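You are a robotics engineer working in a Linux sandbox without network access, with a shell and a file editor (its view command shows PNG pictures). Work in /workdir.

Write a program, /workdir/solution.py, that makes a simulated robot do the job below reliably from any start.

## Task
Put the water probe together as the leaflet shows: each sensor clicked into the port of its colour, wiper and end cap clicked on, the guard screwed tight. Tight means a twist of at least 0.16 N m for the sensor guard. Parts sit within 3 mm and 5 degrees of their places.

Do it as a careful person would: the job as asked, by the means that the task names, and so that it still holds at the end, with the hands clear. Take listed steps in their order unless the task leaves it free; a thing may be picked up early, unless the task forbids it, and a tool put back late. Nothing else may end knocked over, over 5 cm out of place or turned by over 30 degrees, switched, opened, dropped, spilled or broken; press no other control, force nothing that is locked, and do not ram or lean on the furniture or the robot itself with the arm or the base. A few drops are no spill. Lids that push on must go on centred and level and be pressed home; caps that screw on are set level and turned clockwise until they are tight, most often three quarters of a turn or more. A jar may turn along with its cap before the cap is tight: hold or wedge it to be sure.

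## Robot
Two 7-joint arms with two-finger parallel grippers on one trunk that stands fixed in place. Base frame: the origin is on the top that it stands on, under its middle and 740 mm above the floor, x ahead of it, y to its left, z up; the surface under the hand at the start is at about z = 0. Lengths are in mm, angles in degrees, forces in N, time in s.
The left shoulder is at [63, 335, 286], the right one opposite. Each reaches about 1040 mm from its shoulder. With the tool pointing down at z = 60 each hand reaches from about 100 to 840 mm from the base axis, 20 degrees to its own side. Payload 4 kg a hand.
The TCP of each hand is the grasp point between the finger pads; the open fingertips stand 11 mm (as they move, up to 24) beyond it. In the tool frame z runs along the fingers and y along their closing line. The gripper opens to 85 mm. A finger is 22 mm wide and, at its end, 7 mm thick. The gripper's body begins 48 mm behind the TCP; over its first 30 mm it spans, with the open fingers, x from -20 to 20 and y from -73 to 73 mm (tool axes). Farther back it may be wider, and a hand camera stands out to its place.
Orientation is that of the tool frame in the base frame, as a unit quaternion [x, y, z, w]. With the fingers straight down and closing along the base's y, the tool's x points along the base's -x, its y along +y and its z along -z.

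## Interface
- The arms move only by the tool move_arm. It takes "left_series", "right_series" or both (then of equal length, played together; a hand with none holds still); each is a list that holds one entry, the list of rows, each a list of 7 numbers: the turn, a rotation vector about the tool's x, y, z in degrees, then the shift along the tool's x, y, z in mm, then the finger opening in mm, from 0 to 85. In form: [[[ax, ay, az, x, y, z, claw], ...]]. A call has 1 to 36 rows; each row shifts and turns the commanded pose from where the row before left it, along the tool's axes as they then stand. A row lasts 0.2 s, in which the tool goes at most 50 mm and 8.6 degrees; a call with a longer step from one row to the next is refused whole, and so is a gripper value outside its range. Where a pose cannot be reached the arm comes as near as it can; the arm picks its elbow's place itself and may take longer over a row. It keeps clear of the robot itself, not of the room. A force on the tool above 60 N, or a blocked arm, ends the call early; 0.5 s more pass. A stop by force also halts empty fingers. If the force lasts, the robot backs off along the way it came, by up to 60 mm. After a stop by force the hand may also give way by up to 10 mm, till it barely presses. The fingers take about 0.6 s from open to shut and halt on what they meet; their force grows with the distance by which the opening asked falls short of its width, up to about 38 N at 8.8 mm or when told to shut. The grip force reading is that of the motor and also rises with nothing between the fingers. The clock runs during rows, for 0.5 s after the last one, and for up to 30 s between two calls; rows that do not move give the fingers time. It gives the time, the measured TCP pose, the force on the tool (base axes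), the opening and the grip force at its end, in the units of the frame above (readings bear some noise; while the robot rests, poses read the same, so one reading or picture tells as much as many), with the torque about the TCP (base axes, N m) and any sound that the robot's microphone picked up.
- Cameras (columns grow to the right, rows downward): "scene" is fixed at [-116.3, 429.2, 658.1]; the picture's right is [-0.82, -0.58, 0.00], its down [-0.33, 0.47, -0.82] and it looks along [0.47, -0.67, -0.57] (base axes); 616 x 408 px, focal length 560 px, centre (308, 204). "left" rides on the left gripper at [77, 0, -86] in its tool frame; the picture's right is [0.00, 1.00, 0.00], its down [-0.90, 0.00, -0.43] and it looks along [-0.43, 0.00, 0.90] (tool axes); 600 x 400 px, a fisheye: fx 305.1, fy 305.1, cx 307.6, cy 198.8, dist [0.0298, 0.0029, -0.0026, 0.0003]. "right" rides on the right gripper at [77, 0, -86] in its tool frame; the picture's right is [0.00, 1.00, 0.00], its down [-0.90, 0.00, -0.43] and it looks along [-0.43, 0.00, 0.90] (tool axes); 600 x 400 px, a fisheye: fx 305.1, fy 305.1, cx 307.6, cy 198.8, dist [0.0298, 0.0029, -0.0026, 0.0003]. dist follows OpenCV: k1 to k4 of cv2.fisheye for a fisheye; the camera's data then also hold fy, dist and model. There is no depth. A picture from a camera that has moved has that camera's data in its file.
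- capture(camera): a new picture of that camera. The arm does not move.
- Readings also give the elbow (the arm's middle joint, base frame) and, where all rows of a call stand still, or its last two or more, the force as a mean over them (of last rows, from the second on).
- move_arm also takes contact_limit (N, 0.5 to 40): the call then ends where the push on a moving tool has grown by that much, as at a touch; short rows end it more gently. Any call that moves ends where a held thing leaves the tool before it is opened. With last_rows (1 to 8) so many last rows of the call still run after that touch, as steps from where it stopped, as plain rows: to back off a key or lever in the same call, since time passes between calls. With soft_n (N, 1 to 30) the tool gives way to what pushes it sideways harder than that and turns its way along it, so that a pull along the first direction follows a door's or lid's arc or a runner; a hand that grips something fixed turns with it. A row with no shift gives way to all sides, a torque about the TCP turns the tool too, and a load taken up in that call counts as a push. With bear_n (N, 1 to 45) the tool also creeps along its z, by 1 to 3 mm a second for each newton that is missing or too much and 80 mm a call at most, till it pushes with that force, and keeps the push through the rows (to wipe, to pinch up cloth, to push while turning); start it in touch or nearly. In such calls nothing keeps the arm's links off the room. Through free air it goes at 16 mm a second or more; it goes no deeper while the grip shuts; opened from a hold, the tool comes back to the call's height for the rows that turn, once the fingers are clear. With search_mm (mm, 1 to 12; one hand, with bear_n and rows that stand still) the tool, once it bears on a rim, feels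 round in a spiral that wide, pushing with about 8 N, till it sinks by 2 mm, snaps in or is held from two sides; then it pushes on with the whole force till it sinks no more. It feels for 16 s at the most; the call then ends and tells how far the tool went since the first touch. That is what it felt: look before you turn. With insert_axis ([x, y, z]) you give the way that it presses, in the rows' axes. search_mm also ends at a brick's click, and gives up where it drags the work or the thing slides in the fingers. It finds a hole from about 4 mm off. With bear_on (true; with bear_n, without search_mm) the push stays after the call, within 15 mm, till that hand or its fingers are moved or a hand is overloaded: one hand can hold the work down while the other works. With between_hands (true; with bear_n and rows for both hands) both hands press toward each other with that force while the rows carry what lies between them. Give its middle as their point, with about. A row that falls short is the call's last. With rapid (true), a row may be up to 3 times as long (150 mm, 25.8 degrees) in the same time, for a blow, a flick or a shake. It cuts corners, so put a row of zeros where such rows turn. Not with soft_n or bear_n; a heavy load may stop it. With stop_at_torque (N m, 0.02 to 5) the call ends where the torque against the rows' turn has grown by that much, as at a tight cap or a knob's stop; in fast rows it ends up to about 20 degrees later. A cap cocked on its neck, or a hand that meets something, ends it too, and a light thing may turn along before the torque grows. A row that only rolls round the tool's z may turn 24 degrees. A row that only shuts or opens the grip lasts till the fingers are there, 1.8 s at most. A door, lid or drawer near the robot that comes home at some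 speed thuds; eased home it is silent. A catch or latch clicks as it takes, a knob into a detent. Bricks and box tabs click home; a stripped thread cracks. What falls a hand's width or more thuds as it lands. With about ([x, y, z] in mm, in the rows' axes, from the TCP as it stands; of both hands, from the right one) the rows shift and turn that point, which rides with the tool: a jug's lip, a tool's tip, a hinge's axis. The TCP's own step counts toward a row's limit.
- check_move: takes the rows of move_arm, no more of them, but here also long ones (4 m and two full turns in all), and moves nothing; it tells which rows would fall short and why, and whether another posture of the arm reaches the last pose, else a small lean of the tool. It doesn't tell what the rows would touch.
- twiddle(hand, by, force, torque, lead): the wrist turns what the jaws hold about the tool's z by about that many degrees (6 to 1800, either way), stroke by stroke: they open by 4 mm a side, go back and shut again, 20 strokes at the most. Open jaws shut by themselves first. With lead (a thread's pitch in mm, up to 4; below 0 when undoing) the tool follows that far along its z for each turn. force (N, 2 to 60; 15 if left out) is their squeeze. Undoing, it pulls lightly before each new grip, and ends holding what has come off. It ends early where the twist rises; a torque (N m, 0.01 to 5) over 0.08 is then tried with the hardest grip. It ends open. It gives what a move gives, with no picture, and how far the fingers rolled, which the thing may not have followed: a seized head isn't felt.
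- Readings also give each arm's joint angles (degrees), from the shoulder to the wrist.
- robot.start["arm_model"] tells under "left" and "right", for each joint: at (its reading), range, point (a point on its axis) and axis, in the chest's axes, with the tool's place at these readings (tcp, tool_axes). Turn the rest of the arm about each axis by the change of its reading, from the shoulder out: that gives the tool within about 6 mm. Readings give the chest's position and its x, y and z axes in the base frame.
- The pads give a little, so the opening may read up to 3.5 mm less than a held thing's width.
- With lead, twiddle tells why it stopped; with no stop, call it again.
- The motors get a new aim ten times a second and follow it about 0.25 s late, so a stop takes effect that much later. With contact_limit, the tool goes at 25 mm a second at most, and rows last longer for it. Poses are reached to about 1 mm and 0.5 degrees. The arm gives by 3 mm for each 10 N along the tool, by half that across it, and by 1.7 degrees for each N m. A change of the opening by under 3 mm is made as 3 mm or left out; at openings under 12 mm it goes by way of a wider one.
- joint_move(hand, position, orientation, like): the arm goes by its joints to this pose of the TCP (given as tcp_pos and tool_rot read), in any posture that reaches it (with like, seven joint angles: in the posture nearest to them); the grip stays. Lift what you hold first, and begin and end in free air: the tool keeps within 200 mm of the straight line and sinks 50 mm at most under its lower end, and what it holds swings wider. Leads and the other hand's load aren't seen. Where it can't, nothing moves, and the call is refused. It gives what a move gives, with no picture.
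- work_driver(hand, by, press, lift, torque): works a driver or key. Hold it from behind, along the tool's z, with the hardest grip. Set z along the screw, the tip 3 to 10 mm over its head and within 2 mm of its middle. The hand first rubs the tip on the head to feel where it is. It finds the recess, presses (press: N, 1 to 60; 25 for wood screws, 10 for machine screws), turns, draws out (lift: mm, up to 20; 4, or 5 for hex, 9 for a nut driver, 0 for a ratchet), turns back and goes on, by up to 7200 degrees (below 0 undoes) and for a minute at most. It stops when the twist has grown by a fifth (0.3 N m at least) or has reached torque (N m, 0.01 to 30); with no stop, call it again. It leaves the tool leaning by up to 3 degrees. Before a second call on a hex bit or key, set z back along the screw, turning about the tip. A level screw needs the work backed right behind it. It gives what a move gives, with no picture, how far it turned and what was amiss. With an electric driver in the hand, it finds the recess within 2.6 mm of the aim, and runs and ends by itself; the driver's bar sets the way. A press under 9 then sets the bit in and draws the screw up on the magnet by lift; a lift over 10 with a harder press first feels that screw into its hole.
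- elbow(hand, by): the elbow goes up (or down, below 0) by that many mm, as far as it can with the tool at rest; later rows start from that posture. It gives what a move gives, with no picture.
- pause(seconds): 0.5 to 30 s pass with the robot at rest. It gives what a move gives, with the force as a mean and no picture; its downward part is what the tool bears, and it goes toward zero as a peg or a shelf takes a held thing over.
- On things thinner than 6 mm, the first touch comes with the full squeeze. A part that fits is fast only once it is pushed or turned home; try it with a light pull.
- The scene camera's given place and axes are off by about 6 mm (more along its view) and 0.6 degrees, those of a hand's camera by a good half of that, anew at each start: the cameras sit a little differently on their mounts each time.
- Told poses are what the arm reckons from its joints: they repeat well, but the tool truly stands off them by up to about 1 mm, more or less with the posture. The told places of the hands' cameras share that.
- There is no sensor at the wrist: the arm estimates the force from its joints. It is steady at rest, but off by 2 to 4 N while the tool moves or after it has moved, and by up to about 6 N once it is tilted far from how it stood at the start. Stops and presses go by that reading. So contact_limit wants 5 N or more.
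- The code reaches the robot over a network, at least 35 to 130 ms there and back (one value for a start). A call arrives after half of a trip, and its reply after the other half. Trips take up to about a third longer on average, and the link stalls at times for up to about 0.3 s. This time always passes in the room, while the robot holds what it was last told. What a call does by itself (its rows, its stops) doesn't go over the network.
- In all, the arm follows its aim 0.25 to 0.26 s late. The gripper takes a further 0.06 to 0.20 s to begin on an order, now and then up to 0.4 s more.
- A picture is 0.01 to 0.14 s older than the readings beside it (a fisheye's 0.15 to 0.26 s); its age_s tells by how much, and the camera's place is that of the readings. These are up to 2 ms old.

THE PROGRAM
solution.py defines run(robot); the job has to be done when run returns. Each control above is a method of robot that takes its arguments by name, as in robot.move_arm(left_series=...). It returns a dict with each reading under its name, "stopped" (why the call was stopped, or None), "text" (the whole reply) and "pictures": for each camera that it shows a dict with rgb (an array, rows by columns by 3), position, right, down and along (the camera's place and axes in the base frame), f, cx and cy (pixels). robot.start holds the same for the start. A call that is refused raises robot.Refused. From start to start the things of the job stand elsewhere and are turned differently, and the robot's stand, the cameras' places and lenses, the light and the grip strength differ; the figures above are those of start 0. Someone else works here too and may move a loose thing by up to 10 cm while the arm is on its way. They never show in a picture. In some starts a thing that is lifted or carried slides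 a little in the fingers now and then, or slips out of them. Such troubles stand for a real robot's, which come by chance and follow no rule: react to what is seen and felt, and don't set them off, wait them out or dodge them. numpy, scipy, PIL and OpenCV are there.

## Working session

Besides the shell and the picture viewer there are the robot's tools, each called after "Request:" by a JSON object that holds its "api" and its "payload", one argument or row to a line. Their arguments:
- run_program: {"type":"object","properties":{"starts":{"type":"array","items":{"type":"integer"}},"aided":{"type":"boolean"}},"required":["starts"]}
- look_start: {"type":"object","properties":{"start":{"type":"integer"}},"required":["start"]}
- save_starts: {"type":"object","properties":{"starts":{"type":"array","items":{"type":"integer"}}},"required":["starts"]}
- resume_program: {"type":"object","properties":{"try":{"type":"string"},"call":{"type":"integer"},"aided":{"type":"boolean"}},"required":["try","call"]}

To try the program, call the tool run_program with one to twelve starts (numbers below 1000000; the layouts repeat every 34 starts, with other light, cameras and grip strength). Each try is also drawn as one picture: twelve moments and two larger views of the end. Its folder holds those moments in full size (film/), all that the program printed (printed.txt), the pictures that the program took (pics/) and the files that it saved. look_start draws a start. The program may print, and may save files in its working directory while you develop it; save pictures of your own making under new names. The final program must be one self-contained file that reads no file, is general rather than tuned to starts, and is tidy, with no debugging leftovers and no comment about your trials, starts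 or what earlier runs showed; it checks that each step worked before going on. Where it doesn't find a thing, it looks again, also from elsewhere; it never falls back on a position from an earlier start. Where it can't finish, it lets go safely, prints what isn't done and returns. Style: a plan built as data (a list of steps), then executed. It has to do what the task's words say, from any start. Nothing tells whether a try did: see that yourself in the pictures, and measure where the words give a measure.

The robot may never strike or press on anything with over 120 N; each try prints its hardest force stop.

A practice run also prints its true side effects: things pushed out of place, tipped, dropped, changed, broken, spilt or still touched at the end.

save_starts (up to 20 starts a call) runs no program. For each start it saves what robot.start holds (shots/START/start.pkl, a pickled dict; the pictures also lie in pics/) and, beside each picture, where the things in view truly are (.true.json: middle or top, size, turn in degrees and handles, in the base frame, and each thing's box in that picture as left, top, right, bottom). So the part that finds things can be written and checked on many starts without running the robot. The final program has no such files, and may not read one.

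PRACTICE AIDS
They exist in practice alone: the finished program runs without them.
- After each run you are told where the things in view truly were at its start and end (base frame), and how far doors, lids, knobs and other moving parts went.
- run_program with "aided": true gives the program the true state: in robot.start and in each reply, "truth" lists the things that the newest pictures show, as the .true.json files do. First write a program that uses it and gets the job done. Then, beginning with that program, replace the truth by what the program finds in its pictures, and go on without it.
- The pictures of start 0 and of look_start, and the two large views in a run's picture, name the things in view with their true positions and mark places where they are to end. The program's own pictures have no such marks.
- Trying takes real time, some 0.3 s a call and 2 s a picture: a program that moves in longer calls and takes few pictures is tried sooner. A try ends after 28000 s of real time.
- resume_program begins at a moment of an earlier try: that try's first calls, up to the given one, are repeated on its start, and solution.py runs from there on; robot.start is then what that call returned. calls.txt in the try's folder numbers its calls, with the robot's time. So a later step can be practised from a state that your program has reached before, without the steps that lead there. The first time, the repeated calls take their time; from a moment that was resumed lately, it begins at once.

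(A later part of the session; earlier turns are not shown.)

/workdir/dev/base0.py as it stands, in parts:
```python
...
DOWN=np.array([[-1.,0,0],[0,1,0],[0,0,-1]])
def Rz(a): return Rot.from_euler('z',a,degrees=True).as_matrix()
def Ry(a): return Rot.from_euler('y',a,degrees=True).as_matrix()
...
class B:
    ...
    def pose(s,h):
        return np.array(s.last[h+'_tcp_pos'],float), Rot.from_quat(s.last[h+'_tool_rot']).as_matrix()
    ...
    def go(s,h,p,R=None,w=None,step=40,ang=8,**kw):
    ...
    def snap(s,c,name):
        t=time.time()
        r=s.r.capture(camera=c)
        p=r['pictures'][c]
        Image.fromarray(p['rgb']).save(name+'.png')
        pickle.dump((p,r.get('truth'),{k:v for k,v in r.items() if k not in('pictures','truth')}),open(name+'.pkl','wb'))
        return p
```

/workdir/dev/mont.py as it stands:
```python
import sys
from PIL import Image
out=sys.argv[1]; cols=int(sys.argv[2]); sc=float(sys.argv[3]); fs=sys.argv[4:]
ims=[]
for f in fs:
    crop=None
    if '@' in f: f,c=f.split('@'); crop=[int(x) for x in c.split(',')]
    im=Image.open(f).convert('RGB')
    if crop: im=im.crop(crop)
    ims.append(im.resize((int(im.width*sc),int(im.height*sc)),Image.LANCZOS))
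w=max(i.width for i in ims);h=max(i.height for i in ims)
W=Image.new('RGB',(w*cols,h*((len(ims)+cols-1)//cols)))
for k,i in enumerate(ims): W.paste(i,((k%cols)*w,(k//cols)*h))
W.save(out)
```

View /workdir/pics/m.png

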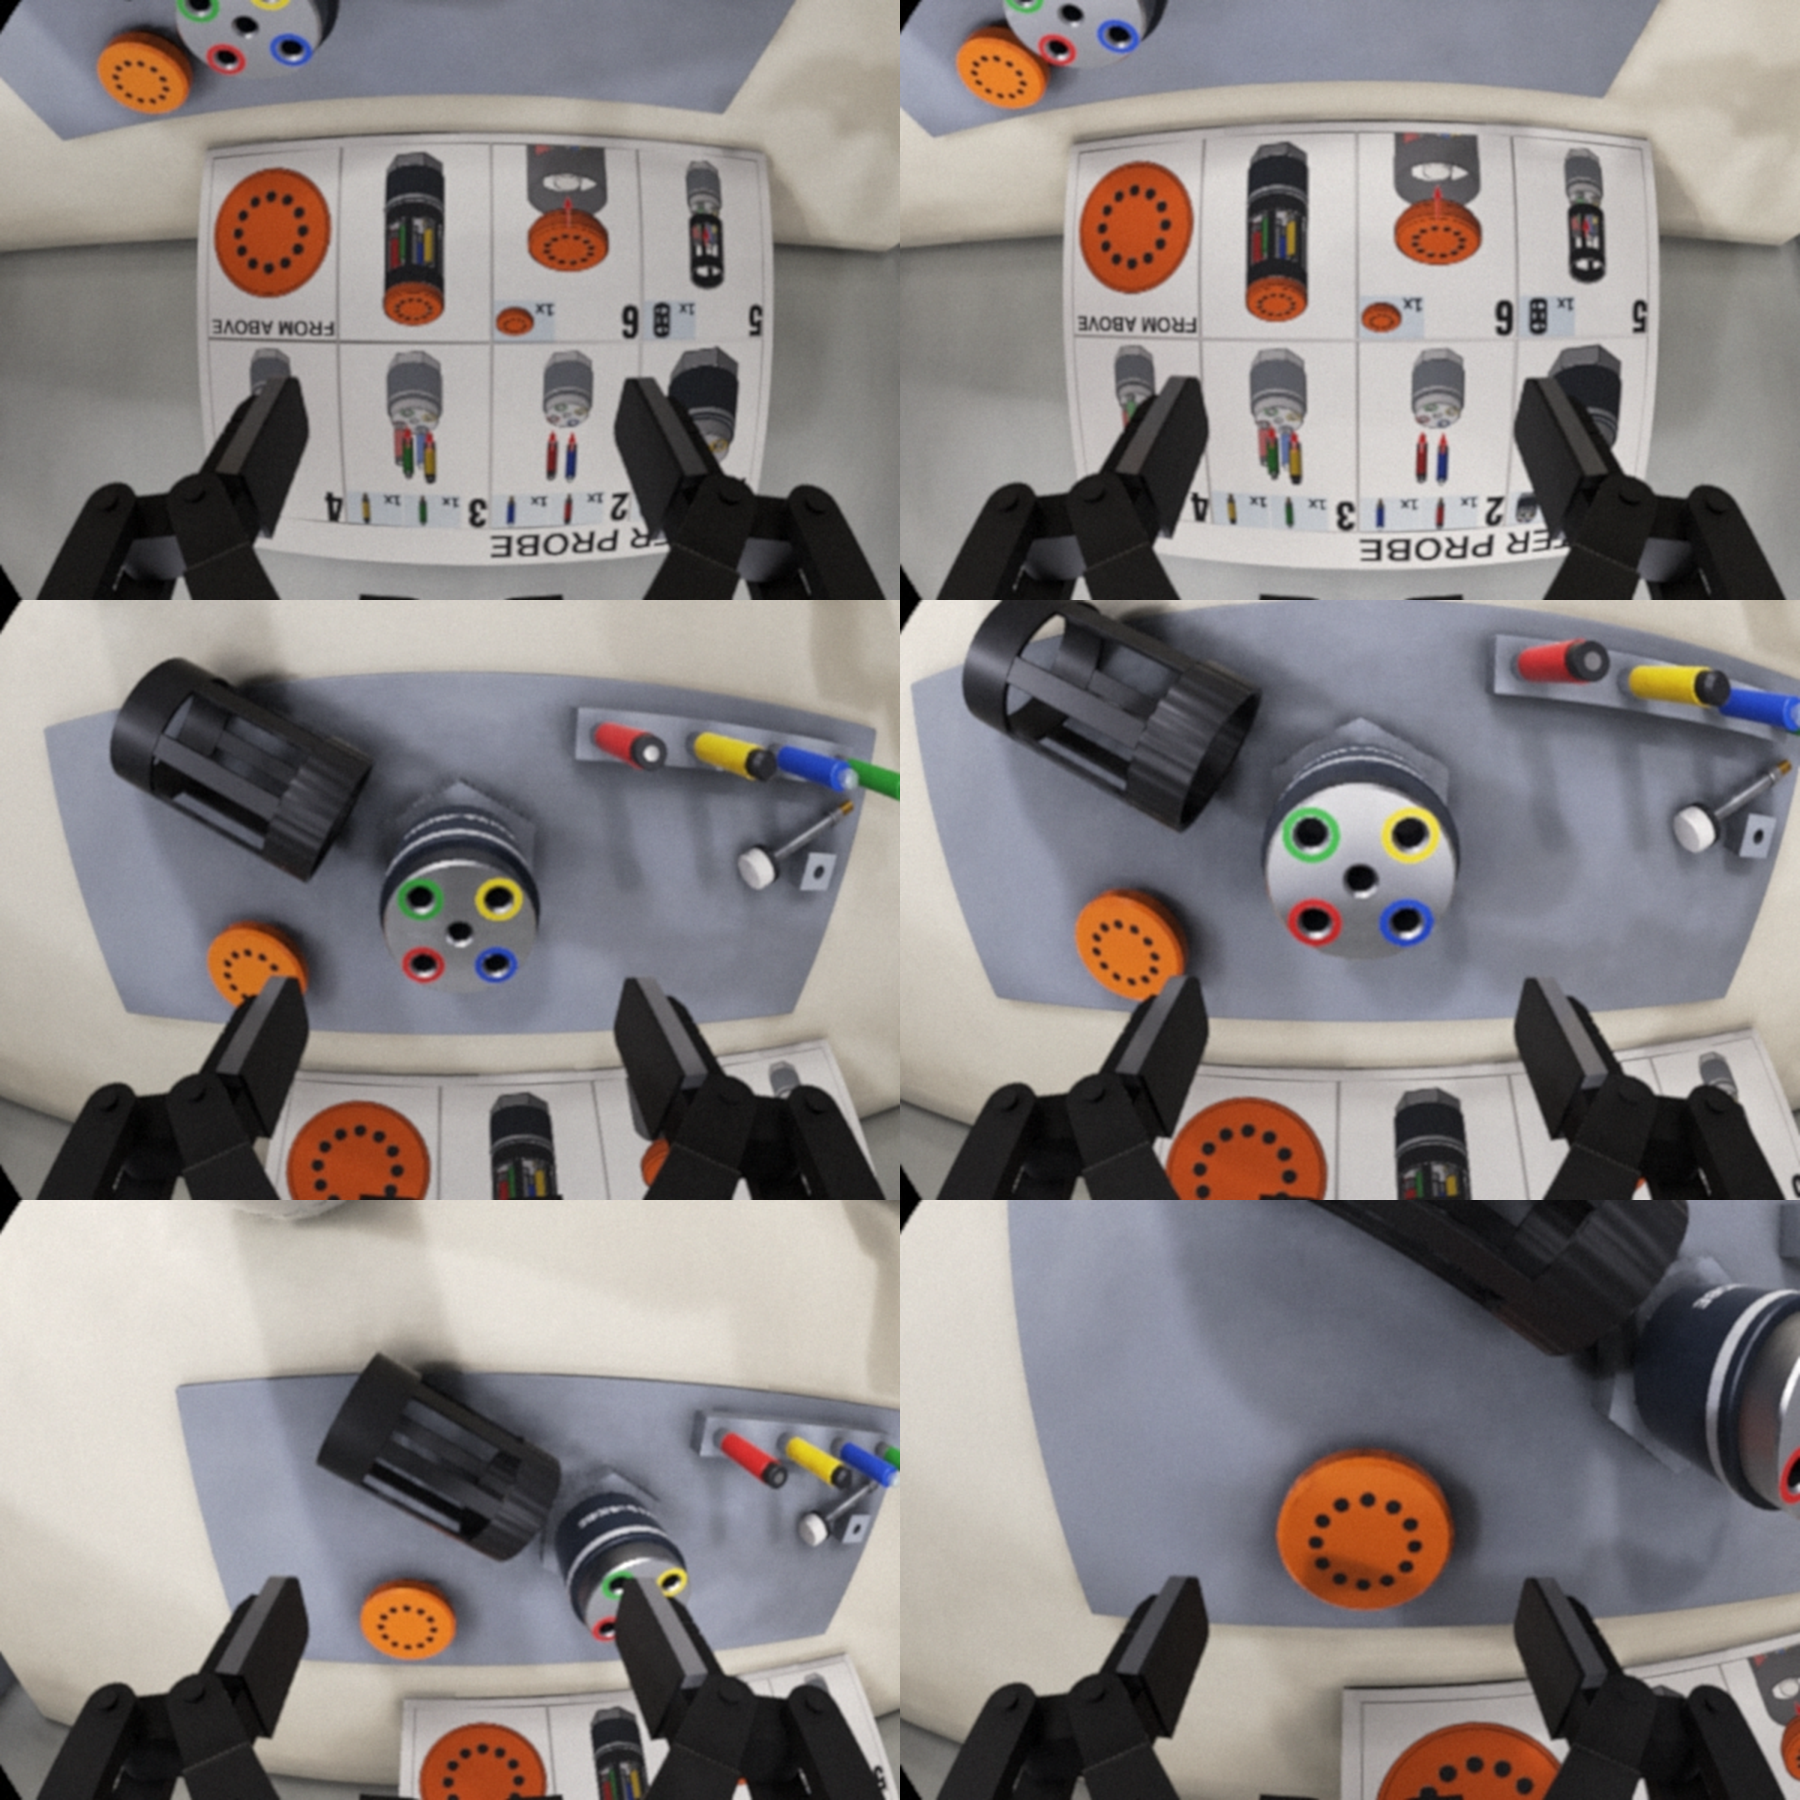

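```bash
cd /workdir; cat > dev/kin0.py <<'E'
import numpy as np, pickle
from scipy.spatial.transform import Rotation as Rot
np.set_printoptions(precision=2,suppress=True,linewidth=200)
def fk(m,q,chest):
    R=np.eye(3);t=np.array(chest,float);P=[];A=[]
    for i in range(7):
        a=np.array(m['axis'][i]);a=a/np.linalg.norm(a);p=np.array(m['point'][i])
        P.append(R@p+t);A.append(R@a)
        Ri=Rot.from_rotvec(a*np.radians(q[i]-m['at'][i])).as_matrix()
        t=t+R@(p-Ri@p);R=R@Ri
    return np.array(P),np.array(A),R@np.array(m['tcp'])+t,R@np.array(m['tool_axes']).T
for s in (0,1,7):
    d=pickle.load(open(f'shots/{s}/start.pkl','rb'))
    for h in('left','right'):
        P,A,t,R=fk(d['arm_model'][h],np.zeros(7),d['chest position'])
        print(s,h);print(np.c_[P,A]);print(t,R.ravel())
d=pickle.load(open(f'shots/0/start.pkl','rb'))
for n in ['top1','top2','leaf1','wip1','cap1']:
    p,tr,r=pickle.load(open(f'runs/004_start0/{n}.pkl','rb'))
    P,A,t,R=fk(d['arm_model']['right'],r['right_joint angles'],d['chest position'])
    Rt=Rot.from_quat(r['right_tool_rot']).as_matrix()
    print(t-r['right_tcp_pos'],P[3]-r['right_elbow'],Rt.T@(p['position']-r['right_tcp_pos']),Rt.T@p['along'],Rt.T@p['right'],R.T@(p['position']-t),R.T@p['along'],r['right_tool_rot'])
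E
python3 dev/kin0.py
```

```text
0 left
[[  60.1   329.9   157.5     0.      0.     -1.  ]
 [  60.14  335.29  285.8     0.      1.      0.  ]
 [  60.06  341.68  496.2     0.      0.      1.  ]
 [  60.13  335.3   706.54   -0.      1.     -0.  ]
 [  60.12  328.91  914.97    0.      0.      1.  ]
 [  60.16  328.74 1020.87   -0.      1.     -0.  ]
 [  60.14  328.62 1188.27    0.     -0.      1.  ]]
[  60.12  328.62 1330.37] [-1.  0.  0. -0. -1. -0.  0. -0.  1.]
0 right
[[  60.1  -330.1   157.5     0.      0.      1.  ]
 [  60.05 -335.47  285.8     0.      1.      0.  ]
 [  60.13 -341.85  496.19    0.     -0.     -1.  ]
 [  60.12 -335.5   706.61    0.      1.     -0.  ]
 [  60.09 -329.12  914.97    0.     -0.     -1.  ]
 [  60.13 -328.93 1020.96    0.      1.     -0.  ]
 [  60.1  -328.71 1188.36    0.     -0.     -1.  ]]
[  59.98 -328.66 1330.46] [-1. -0. -0.  0. -1.  0. -0.  0.  1.]
1 left
[[  60.    330.    157.3     0.      0.     -1.  ]
 [  59.96  335.41  285.6     0.      1.      0.  ]
 [  59.94  341.72  496.05    0.     -0.      1.  ]
 [  60.    335.32  706.42    0.      1.      0.  ]
 [  60.08  328.96  914.8     0.      0.      1.  ]
 [  60.05  328.83 1020.77    0.      1.      0.  ]
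 [  60.05  328.63 1188.17    0.      0.      1.  ]]
[  60.13  328.67 1330.27] [-1. -0.  0.  0. -1.  0.  0.  0.  1.]
1 right
[[  60.   -330.    157.3     0.      0.      1.  ]
 [  60.02 -335.33  285.6    -0.      1.      0.  ]
 [  59.98 -341.72  495.97    0.      0.     -1.  ]
 [  59.95 -335.42  706.42   -0.      1.     -0.  ]
 [  60.02 -329.05  914.85    0.      0.     -1.  ]
 [  59.99 -328.85 1020.83   -0.      1.     -0.  ]
 [  60.04 -328.67 1188.23    0.     -0.     -1.  ]]
[  60.05 -328.73 1330.33] [-1. -0. -0.  0. -1.  0. -0.  0.  1.]
7 left
[[  60.    330.1   157.6     0.      0.     -1.  ]
 [  60.01  335.46  285.9    -0.      1.      0.  ]
 [  59.98  341.89  496.28   -0.     -0.      1.  ]
 [  59.96  335.46  706.7     0.      1.      0.  ]
 [  60.    329.08  915.08   -0.     -0.      1.  ]
 [  59.92  328.91 1021.04   -0.      1.      0.  ]
 [  59.92  328.68 1188.54   -0.     -0.      1.  ]]
[  59.89  328.65 1330.54] [-1.  0. -0. -0. -1. -0. -0. -0.  1.]
7 right
[[  60.   -329.9   157.6     0.      0.      1.  ]
 [  60.01 -335.3   285.9    -0.      1.      0.  ]
 [  59.99 -341.69  496.27   -0.      0.     -1.  ]
 [  59.98 -335.28  706.66   -0.      1.     -0.  ]
 [  59.91 -328.94  915.14   -0.     -0.     -1.  ]
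 [  60.01 -328.72 1021.02   -0.      1.     -0.  ]
 [  59.97 -328.55 1188.42   -0.     -0.     -1.  ]]
[  60.01 -328.59 1330.52] [-1.  0.  0. -0. -1.  0.  0.  0.  1.]Traceback (most recent call last):
  File "/workdir/dev/kin0.py", line 20, in <module>
    P,A,t,R=fk(d['arm_model']['right'],r['right_joint angles'],d['chest position'])
                                       ~^^^^^^^^^^^^^^^^^^^^^^
KeyError: 'right_joint angles'
```

```bash
cd /workdir; cat > dev/kin.py <<'E'
def unit(v):
    v = np.asarray(v, float)
    return v / np.linalg.norm(v, axis=-1, keepdims=True)


def turn(axis, degrees):
    """Rotation matrices about one axis, for one angle or an array of angles."""
    x, y, z = unit(axis)
    k = np.array([[0, -z, y], [z, 0, -x], [-y, x, 0]])
    a = np.radians(degrees)[..., None, None]
    return np.eye(3) + np.sin(a) * k + (1 - np.cos(a)) * (k @ k)


def wrap(degrees):
    return (degrees + 180.0) % 360.0 - 180.0

EX, EY, EZ = np.eye(3)

class Kinematics:
    """Forward and inverse kinematics of one arm (vertical and level axes in turn, at zero)."""

    def __init__(self, model, chest):
        self.limits = np.array(model["range"], float)
        self.points = np.array(model["point"], float) + chest
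        self.axes = unit(model["axis"])
        self.tcp = np.array(model["tcp"], float) + chest
        self.tool = np.array(model["tool_axes"], float).T
        points, axes, tcp, tool = self.forward(-np.array(model["at"], float)[None])
        self.points, self.axes, self.tcp, self.tool = points[0], np.round(axes[0]), tcp[0], np.round(tool[0])
        self.signs = self.axes.sum(axis=1)
        self.shoulder = np.array([*self.points[0, :2], self.points[1, 2]])

    def forward(self, q):
        """Joint points, joint axes, TCP and tool axes for an array of postures."""
        rot = np.tile(np.eye(3), (len(q), 1, 1))
        shift = np.zeros((len(q), 3))
        points, axes = [], []
        for i in range(7):
            points.append(rot @ self.points[i] + shift)
            axes.append(rot @ self.axes[i])
            rot = rot @ turn(self.axes[i], q[:, i])
            shift = points[-1] - rot @ self.points[i]
        return np.stack(points, 1), np.stack(axes, 1), rot @ self.tcp + shift, rot @ self.tool

    def inverse(self, pos, rot, twists):
        """Postures [4 branches, twists, 7] for a pose, one for each angle of joint 3; NaN if none."""
        p = self.points
        upper, fore = p[3, 2] - p[1, 2], p[5, 2] - p[3, 2]
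        out, back = p[2, 1] - p[0, 1], p[5, 1] - p[2, 1]
        w = pos - rot[:, 2] * (self.tcp[2] - p[5, 2]) - self.shoulder
        t3 = np.radians(twists * self.signs[2])
        a, b = 2 * upper * fore, 2 * out * fore * np.sin(t3)
        c = w @ w - upper ** 2 - fore ** 2 - out ** 2 - back ** 2 - 2 * out * back * np.cos(t3)
        result = []
        with np.errstate(invalid="ignore"):
            t4 = np.arctan2(b, a) + np.arccos(c / np.hypot(a, b))
            vx = fore * np.sin(t4) * np.cos(t3) - back * np.sin(t3)
            vy = fore * np.sin(t4) * np.sin(t3) + back * np.cos(t3) + out
            vz = upper + fore * np.cos(t4)
            for side in (1, -1):
                ux = side * np.sqrt(w[0] ** 2 + w[1] ** 2 - vy ** 2)
                t1 = np.arctan2(w[1], w[0]) - np.arctan2(vy, ux)
                t2 = np.arctan2(ux, w[2]) - np.arctan2(vx, vz)
                arm = np.degrees([t1, t2, t3, t4])
                m = turn(EZ, arm[0]) @ turn(EY, arm[1]) @ turn(EZ, arm[2]) @ turn(EY, arm[3])
                m = m.transpose(0, 2, 1) @ rot @ self.tool.T
                for flip in (1, -1):
                    wrist = np.degrees([np.arctan2(flip * m[:, 1, 2], flip * m[:, 0, 2]),
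                                        flip * np.arccos(np.clip(m[:, 2, 2], -1, 1)),
                                        np.arctan2(flip * m[:, 2, 1], -flip * m[:, 2, 0])])
                    result.append(wrap(np.vstack([arm, wrist]).T * self.signs))
        return np.array(result)

    def margin(self, q):
        """Degrees left to the nearest joint limit."""
        return np.nan_to_num(np.minimum(q - self.limits[:, 0], self.limits[:, 1] - q).min(axis=-1), nan=-99)
E
cat dev/base0.py dev/kin.py > dev/b1.py
cat >> dev/b1.py <<'E'
CT=np.array([[0,1,0],[-.9026,0,-.4304],[-.4304,0,.9026]]).T
def campose(target,dirn,dist,up):
    a=unit(dirn); up=np.array(up,float); d=unit(-(up-a*(up@a))); r=np.cross(d,a)
    R=Rot.from_matrix(np.array([r,d,a]).T@CT.T).as_matrix()
    return np.array(target)-a*dist-R@np.array([77,0,-86]),R
class B1(B):
    def __init__(s,robot):
        super().__init__(robot)
        st=robot.start
        s.k={h:Kinematics(st['arm_model'][h],np.array([0,0,285.8])) for h in('left','right')} if 'arm_model' in st else None
    def best(s,h,p,R):
        k=s.k[h]; q=k.inverse(np.array(p,float),R,np.arange(-170,171,5.)).reshape(-1,7)
        m=k.margin(q); q=q[m>1]; m=m[m>1]
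        if not len(q): return None
        P=k.forward(q)[0]
        sc=np.minimum(m,25)+P[:,3,2]/20-np.abs(q-np.array(s.last[h+'_joint angles'])).max(1)/10
        return q[np.argmax(sc)]
    def jm(s,h,p,R):
        q=s.best(h,p,R)
        if q is None: print('no ik',h,p); return None
        t=time.time()
        try:
            s.last=s.r.joint_move(hand=h,position=[float(x) for x in p],orientation=Rot.from_matrix(R).as_quat().tolist(),like=q.tolist())
        except s.r.Refused as e:
            print('refused',e,np.round(q)); return None
        pp,RR=s.pose(h)
        print('jm',h,np.round(p),'err',np.round(pp-p,1),'like',np.round(q),'got',s.last[h+'_joint angles'],s.last['stopped'],'t',s.last['time_s'],round(time.time()-t,1))
        return s.last
E
cat > dev/t1.py <<'E'
exec(open('dev/b1.py').read())
np.set_printoptions(precision=2,suppress=True,linewidth=200)
d=pickle.load(open('shots/0/start.pkl','rb'))
for h in('left','right'):
    k=Kinematics(d['arm_model'][h],np.array(d['chest position']))
    p=np.array([272,-170,130.]);R=Rz(20)@Ry(20)@DOWN
    q=k.inverse(p,R,np.arange(-170,171,10.)).reshape(-1,7); q=q[~np.isnan(q).any(1)]
    P,A,t,RR=k.forward(q); print(len(q),np.abs(t-p).max(),np.abs(RR-R).max())
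k=Kinematics(d['arm_model']['right'],np.array(d['chest position']))
print(k.forward(np.array([[95.2, 32.3, 130.1, 113.5, -24.2, 88.5, -139.7],[60.0, 42.3, 74.3, 137.2, -60.0, 48.2, -121.8]]))[2])
E
python3 dev/t1.py
cat dev/b1.py > solution.py; cat >> solution.py <<'E'
def run(robot):
    b=B1(robot)
    b.jm('left',[400,300,380],DOWN)
    b.jm('right',[300,-250,300],DOWN)
    # the right gripper seen by the left camera
    b.jm('right',[300,-100,300],DOWN)
    if b.jm('left',*campose([280,-100,390],[0,-1,0],300,[0,0,1])): b.snap('left','grip_side')
    b.go('right',[300,-100,300],Rz(-90)@DOWN); b.snap('left','grip_front'); print(b.last['text'])
    b.go('right',[300,-100,300],w=12); b.snap('left','grip_front12')
    b.go('right',[300,-100,300],w=0); b.snap('left','grip_front0')
    b.go('right',[300,-100,300],DOWN,w=12); b.snap('left','grip_side12'); b.snap('right','own12')
    b.go('right',[300,-100,300],DOWN,w=85)
    b.jm('right',[350,-450,350],DOWN)
    if b.jm('left',*campose([0,0,200],[-1,-.3,-.3],380,[0,0,1])): b.snap('left','pole1')
    if b.jm('left',*campose([0,0,500],[-1,-.5,0],420,[0,0,1])): b.snap('left','pole2')
    b.jm('left',[350,100,300],DOWN)
    for n,y in enumerate([80,-30,-130,-230]):
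        if b.jm('left',*campose([455,y,130],[1,-0.3,-.7],190,[0,0,-1])): b.snap('left',f'leaf{n}')
    b.jm('left',[300,0,250],DOWN)
    if b.jm('left',[280,17,100],DOWN): b.snap('left','wip1')
    b.snap('scene','scene1')
E
```

```text
140 0.4758946630752803 1.489141395328823e-15
140 0.6561332325996716 1.609823385706477e-15
[[ 300.27 -299.58  320.  ]
 [ 334.35 -281.93   69.73]]
```

Request:
{"api": "run_program", "payload": {
  "starts": [0],
  "aided": true
}}

```text
start 0: the program ran to its end; ended at 37 s after 29 calls; force stops 0; side effects: none; picture: runs/005_start0/film.png
truly, at the start (base frame, mm): blue sensor middle [212.0, -20.0, 40.0], turned -90.0 degrees; red sensor middle [212.0, -110.0, 43.0], turned -90.0 degrees; yellow sensor middle [212.0, -65.0, 44.0], turned -90.0 degrees; green sensor middle [212.0, 25.0, 44.0], turned -90.0 degrees; wiper middle [254.0, 17.0, 16.0], turned -178.0 degrees; sensor guard middle [221.0, -260.0, 37.0], turned 149.0 degrees; end cap middle [334.0, -281.0, 17.0], turned 177.0 degrees; water probe leaflet middle [498.0, -81.0, 143.0], turned -89.0 degrees; probe body middle [272.0, -170.0, 46.0], turned -90.0 degrees; grey work board middle [287.0, -170.0, 11.0], turned -90.0 degrees
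truly, at the end (base frame, mm): blue sensor middle [212.0, -20.0, 40.0], turned -90.0 degrees; red sensor middle [212.0, -110.0, 43.0], turned -90.0 degrees; yellow sensor middle [212.0, -65.0, 44.0], turned -90.0 degrees; green sensor middle [212.0, 25.0, 44.0], turned -90.0 degrees; wiper middle [254.0, 17.0, 16.0], turned -178.0 degrees; sensor guard middle [221.0, -260.0, 37.0], turned 149.0 degrees; end cap middle [334.0, -281.0, 17.0], turned 177.0 degrees; probe body middle [272.0, -170.0, 46.0], turned -90.0 degrees; grey work board middle [287.0, -170.0, 11.0], turned -90.0 degrees; water probe leaflet middle [498.0, -81.0, 143.0], turned -89.0 degrees
06]
right_gripper_width: 85.1
right_grip_force: 0.1
right_joint angles: [91.8, 63.6, 131.7, 105.0, -49.1, 117.5, -175.4]
right_elbow: [63.8, 49.0, 468.0]
right hand out of reach, approached as far as the arm can: row 5 (row 5: joint 6, 7 at its end (1 is at the shoulder); short by 1.0 mm and 7.0 degrees)
right joints allow a turn about the tool's z of: [0.0, -360.0]
chest position: [0.1, -0.1, 285.8]
chest axes: [[1.0, 0.0, 0.0], [0.0, 1.0, 0.0], [0.0, 0.0, 1.0]]
go right [ 300 -100  300] err [-0.3 -1.6 -0.8] [ 0.4 -0.4  0.4] stop None F [-1.0, 1.6, -1.4] w 11.6 J [92.2, 63.6, 131.9, 105.4, -49.3, 117.3, -175.2] t 12.6 1.0
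go right [ 300 -100  300] err [-0.3 -1.6 -0.9] [ 0.   0.  -0.1] stop None F [-1.1, 1.7, -1.4] w 0.0 J [92.2, 63.6, 131.9, 105.4, -49.3, 117.3, -175.2] t 14.1 1.0
go right [ 300 -100  300] err [ 0.1  0.  -0.1] [0.  0.1 0.1] stop None F [-0.6, 1.6, 1.3] w 11.9 J [98.6, 55.4, 123.6, 104.7, -45.9, 107.4, -155.9] t 15.7 1.0
go right [ 300 -100  300] err [0.3 0.1 0.3] [0.  0.1 0. ] stop None F [-1.2, 0.0, -0.6] w 85.1 J [98.5, 55.4, 123.7, 104.6, -45.9, 107.5, -156.1] t 17.3 0.8
jm right [ 350 -450  350] err [-0.5  0.   0.3] like [  79.    5.  110.  100.   -4.   82. -149.] got [72.5, 7.2, 106.4, 99.8, -7.0, 82.4, -145.2] None t 20.2 1.7
refused it found no way there; nothing moved [-12.  83. -60.  89. -16.  96. 119.]
refused it found no way there; nothing moved [-31.  76. -80. 100. -38.  92. 102.]
jm left [350 100 300] err [ 0.2 -0.2 -0.2] like [-10.  20. -65.  96.  19.  76. 122.] got [-10.0, 19.9, -64.8, 95.9, 18.4, 76.0, 121.8] None t 23.2 1.7
jm left [409.  94. 201.] err [-0.5 -0.2  0.6] like [  1.  15. -50. 128.  64.  30.  95.] got [0.7, 14.9, -50.9, 128.0, 64.4, 30.0, 94.8] None t 26.2 1.9
jm left [409. -16. 201.] err [ 0.  -0.2 -0. ] like [ 20.  27. -50. 114.  67.  46.  85.] got [19.9, 26.9, -49.9, 114.0, 67.4, 46.0, 85.2] None t 28.0 1.2
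jm left [ 409. -116.  201.] err [-0.2 -0.3 -0.5] like [ 37.  34. -40.  98.  63.  52.  88.] got [37.9, 34.0, -39.4, 98.4, 62.7, 51.7, 87.8] None t 29.9 1.3
jm left [ 409. -216.  201.] err [-0.4 -0.3 -0.7] like [ 57.  40. -20.  79.  49.  53.  99.] got [56.8, 40.6, -20.6, 78.6, 48.8, 53.9, 98.8] None t 31.8 1.2
jm left [300   0 250] err [-0.1  0.6  0.5] like [ 25.  22. -40.  96.  15.  67. 111.] got [25.2, 21.1, -39.1, 96.7, 14.1, 67.1, 112.3] None t 34.4 1.7
jm left [280  17 100] err [-0.2 -0.4  0. ] like [ 47.  28. -10. 115.   8.  37. 118.] got [45.8, 28.1, -12.1, 115.2, 9.4, 37.7, 116.0] None t 36.7 1.4
```

```bash
cd /workdir/runs/005_start0; head -5 printed.txt | cut -c1-250; python3 ../../dev/mont.py ../../pics/m.png 2 1.5 grip_side.png grip_front.png grip_side12.png grip_front12.png own12.png wip1.png;  python3 - <<'E'
from PIL import Image
for i in range(4): Image.open(f'leaf{i}.png').rotate(180).save(f'leafr{i}.png')
E
python3 ../../dev/mont.py ../../pics/m2.png 2 1.5 leafr0.png leafr1.png leafr2.png leafr3.png
```

```text
jm left [400 300 380] err [-0.4 -0.4 -0.1] like [-57.  23. -90.  88.  23.  92. 148.] got [-57.4, 23.3, -90.2, 87.7, 23.2, 92.2, 148.1] None t 4.7 3.0
jm right [ 300 -250  300] err [-0.1 -0.4  0.2] like [ 103.   32.  125.  115.  -26.   85. -151.] got [99.8, 35.0, 125.7, 115.3, -27.7, 87.4, -147.3] None t 7.8 2.0
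jm right [ 300 -100  300] err [-0.5  0.6 -0.7] like [ 102.   51.  120.  105.  -44.  103. -161.] got [101.3, 51.8, 120.4, 104.7, -43.9, 103.2, -160.5] None t 9.4 1.1
no ik left [280.          89.231774   357.51307788]
go right [ 300 -100  300] err [ 0.4 -2.6 -0.9] [ 0.2  0.  60.8] stop None F [0.4, 1.7, 0.0] w 85.1 J [91.8, 63.6, 131.7, 105.0, -49.1, 117.5, -175.4] t 11.0 1.0Traceback (most recent call last):
  File "/workdir/runs/005_start0/../../dev/mont.py", line 8, in <module>
    im=Image.open(f).convert('RGB')
       ~~~~~~~~~~^^^
    fp = builtins.open(filename, "rb")
FileNotFoundError: [Errno 2] No such file or directory: 'grip_side.png'
```

View /workdir/pics/m.png

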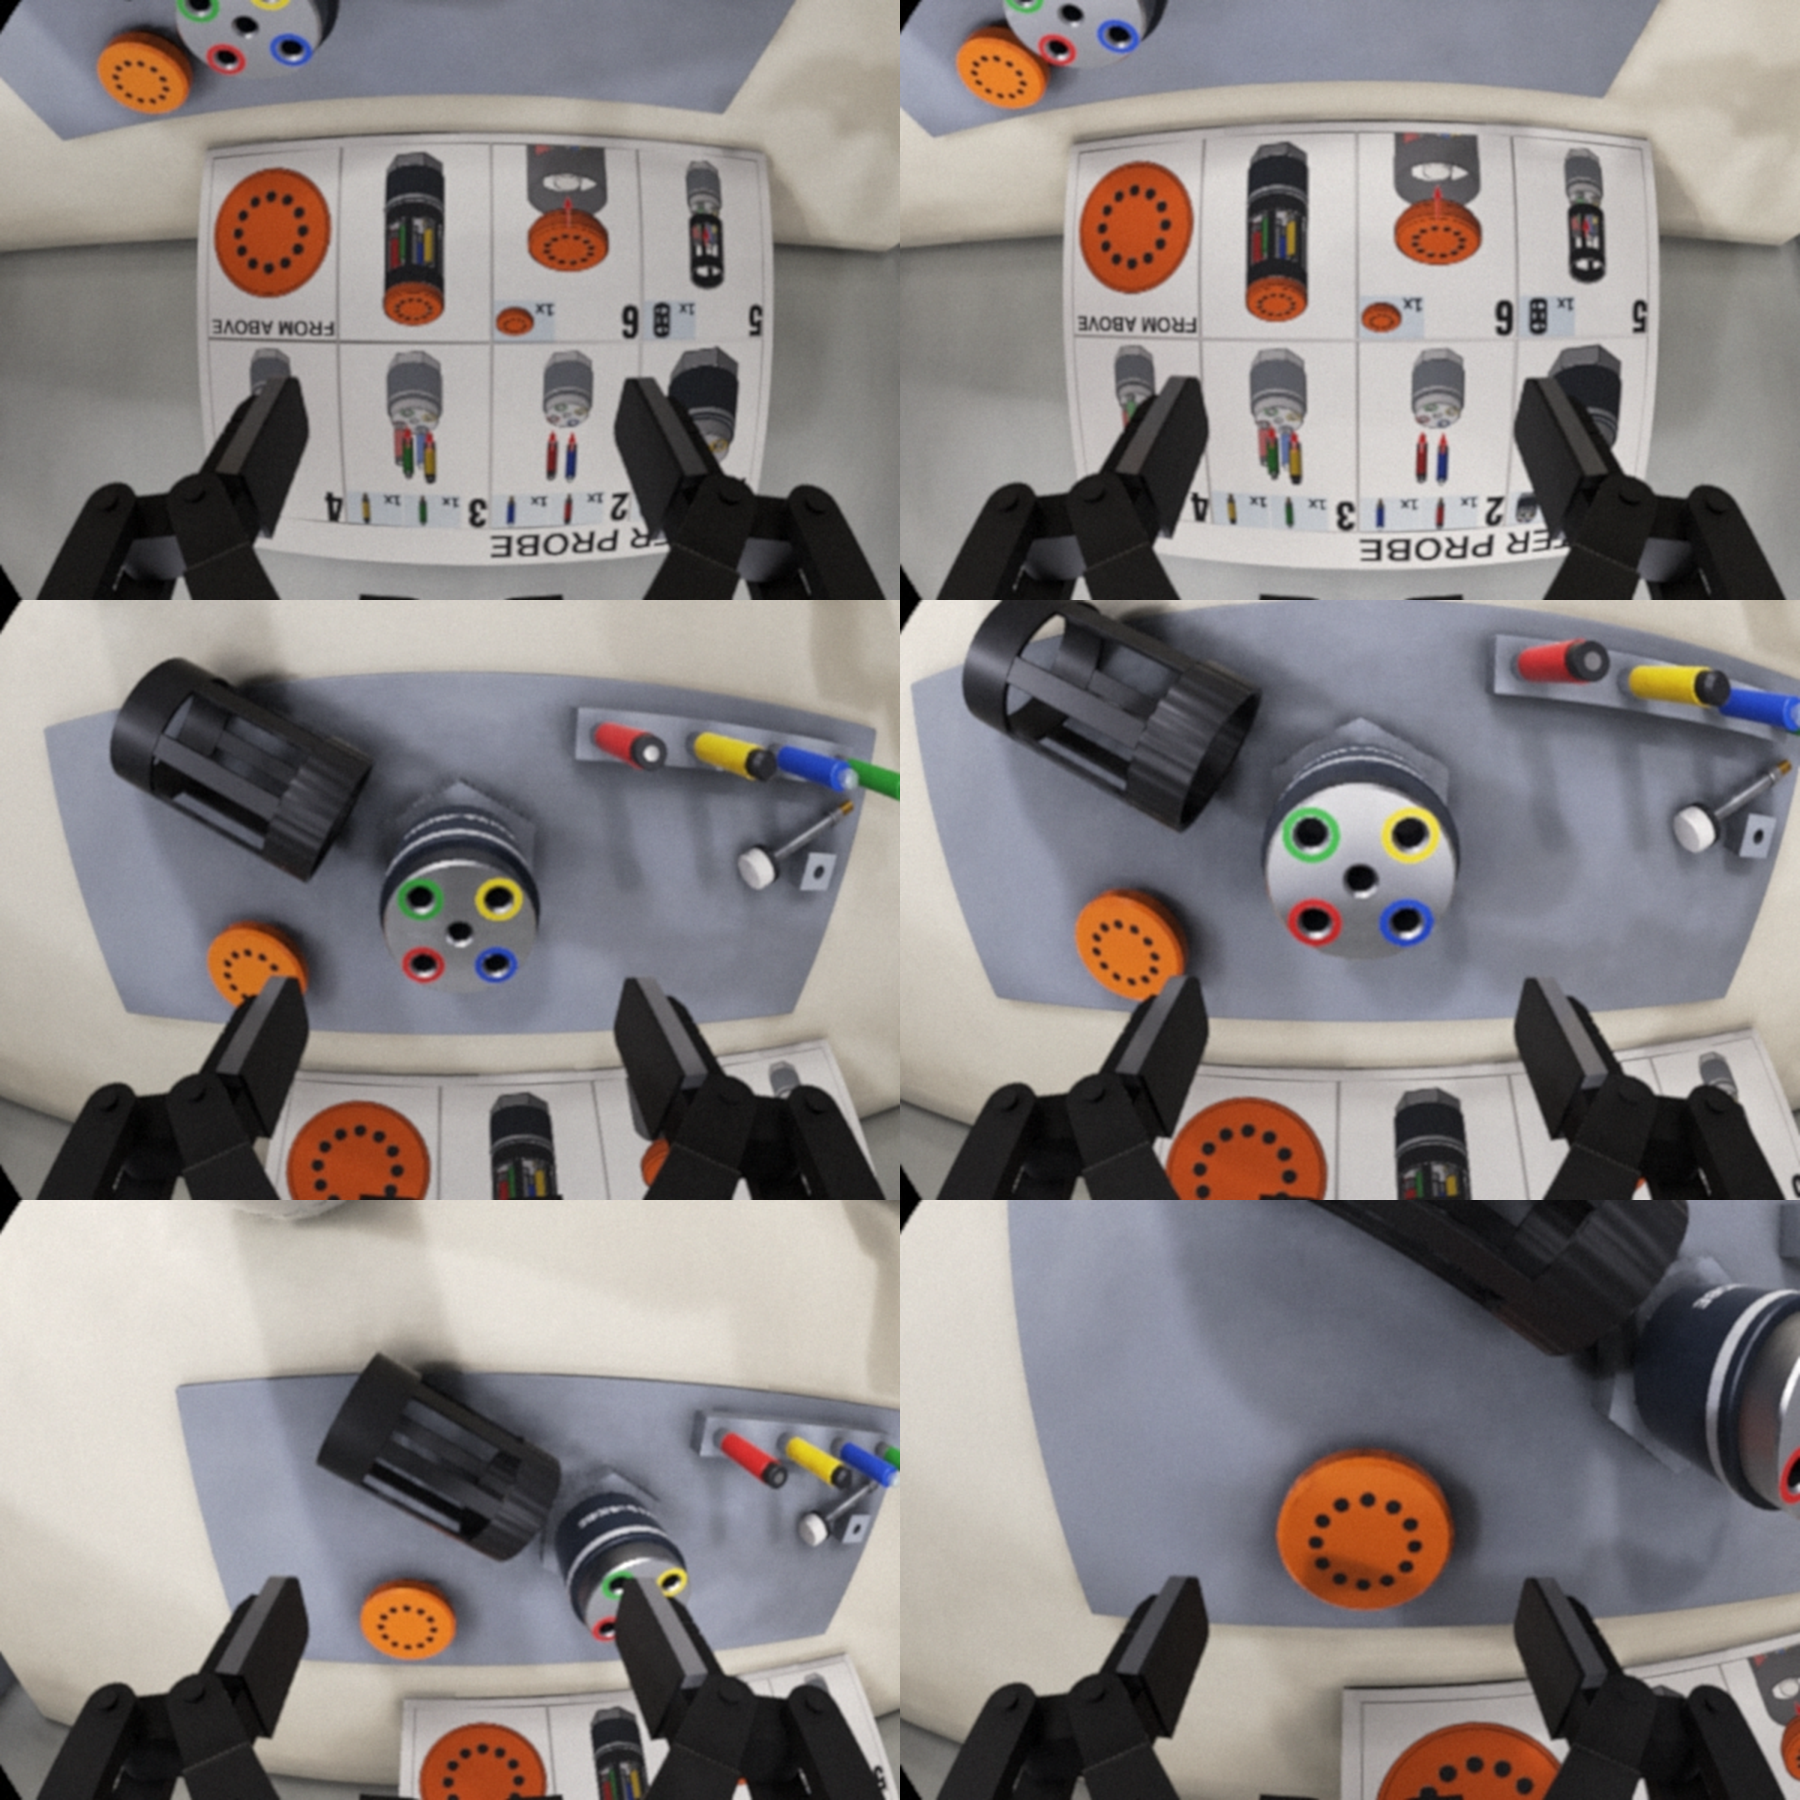

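View /workdir/pics/m2.png

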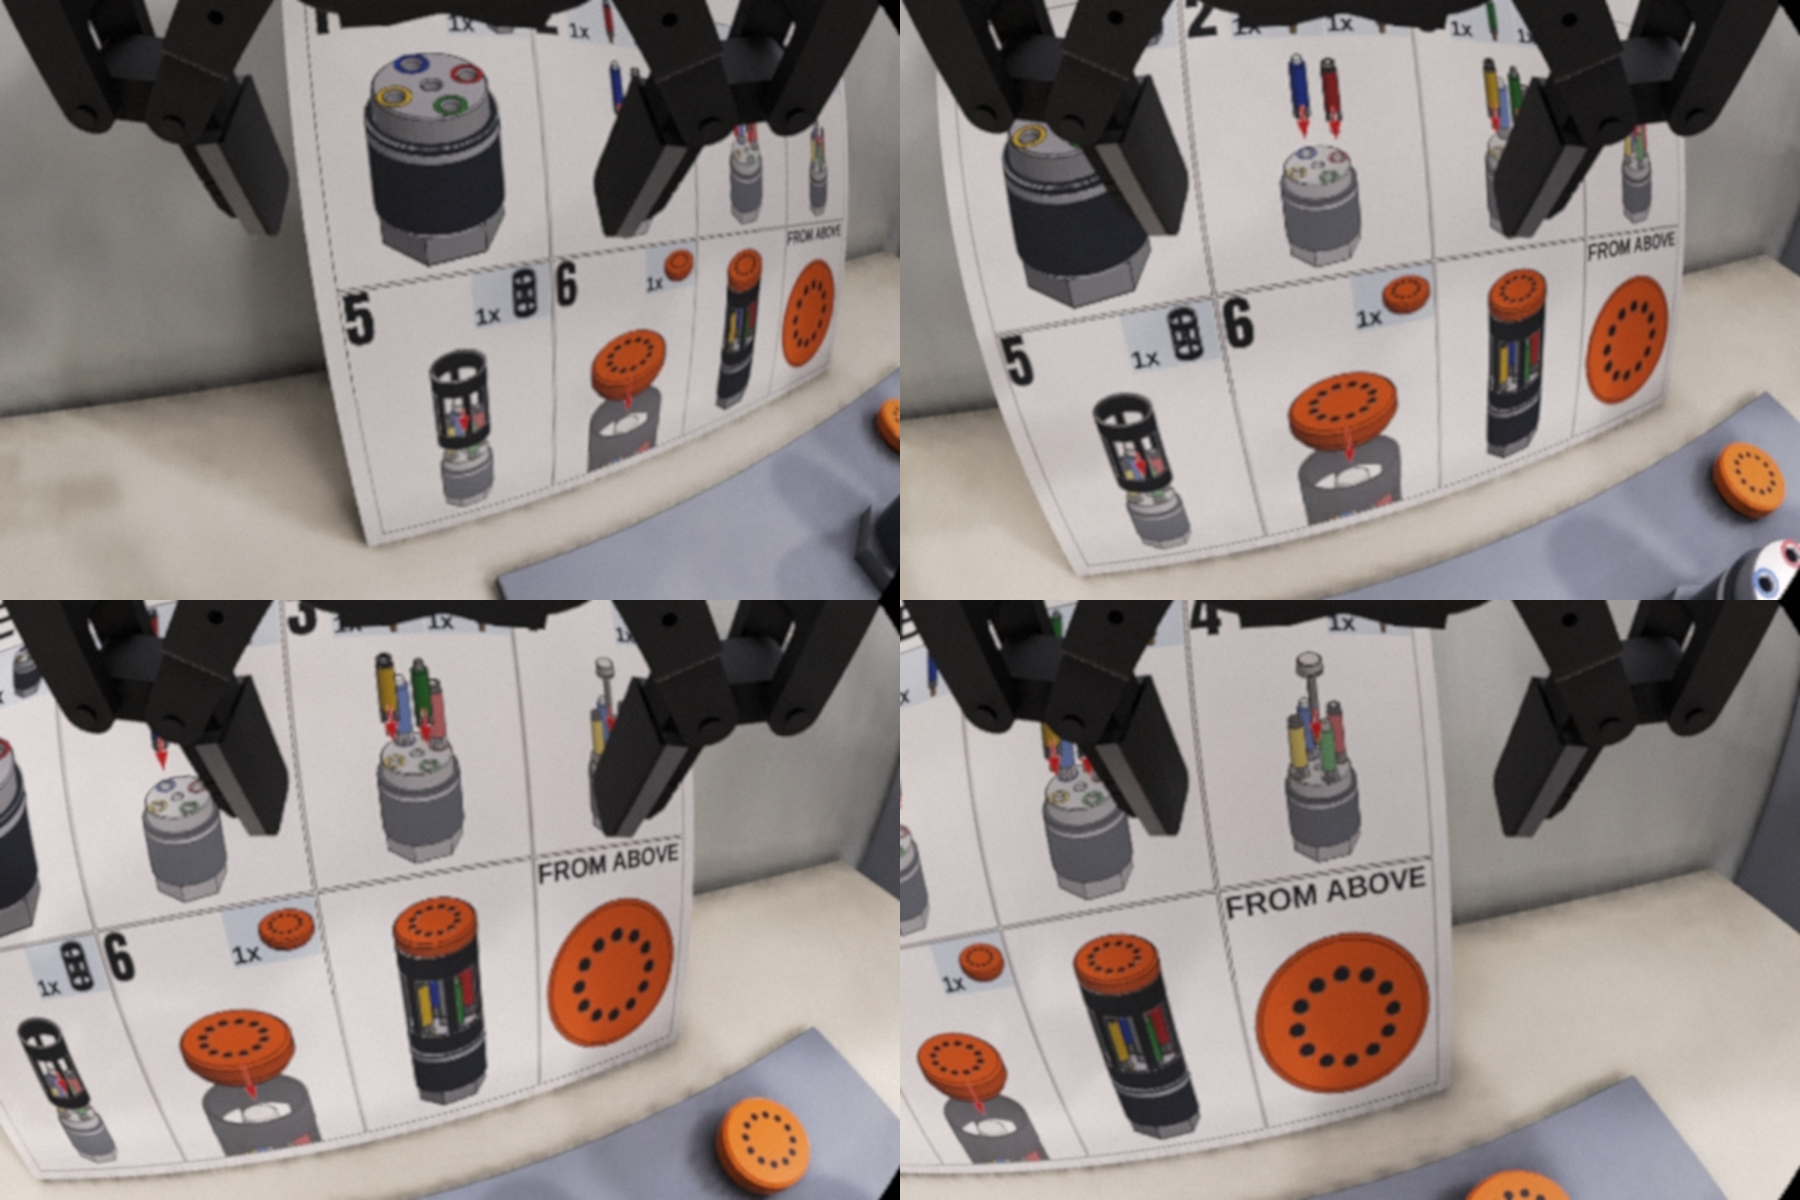

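```bash
cd /workdir; cat dev/b1.py > solution.py; cat >> solution.py <<'E'
def run(robot):
    b=B1(robot)
    def view(h,target,dirn,dist,name,ups=([0,0,-1],[0,0,1],[1,0,0],[-1,0,0])):
        for up in ups:
            if abs(unit(dirn)@up)>.95: continue
            if b.jm(h,*campose(target,dirn,dist,up)):
                b.snap(h,name); return
    b.jm('left',[400,300,380],DOWN)
    b.jm('right',[330,-200,300],DOWN)
    view('left',[320,-200,370],[0,-1,-.1],290,'grip_side')
    b.go('right',[330,-200,300],w=12); b.snap('left','grip_side12'); b.snap('right','own12')
    b.jm('right',[330,-200,300],Rz(90)@DOWN); b.snap('left','grip_front12')
    b.go('right',[330,-200,300],w=85); b.snap('left','grip_front')
    b.jm('right',[350,-450,350],DOWN)
    b.jm('left',[350,100,350],DOWN)
    view('left',[0,0,150],[-1,0,-.6],480,'pole1')
    view('left',[0,0,600],[-1,0,0.1],480,'pole2')
    b.jm('left',[350,100,350],DOWN)
    b.jm('left',[280,17,200],DOWN)
    view('left',[254,17,16],[0.1,0,-1],170,'wip1',ups=([-1,0,0],))
    view('left',[254,17,16],[-0.5,0.5,-1],150,'wip2',ups=([1,-1,0],[-1,1,0]))
    b.jm('left',[280,17,220],DOWN)
    view('left',[221,-260,37],[0,-.2,-1],210,'guard1',ups=([1,0,0],[-1,0,0]))
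    view('left',[221,-260,37],[-.5,-.8,-.8],230,'guard2',ups=([0,0,1],))
    b.jm('left',[350,100,350],DOWN)
    view('right',[221,-260,37],[.1,.8,-.5],230,'guard3',ups=([0,0,-1],[0,0,1]))
    b.jm('right',[350,-450,350],DOWN)
    view('left',[272,-170,60],[0,-1,-.3],230,'body1',ups=([0,0,1],))
E
```

```text
(no output)
```

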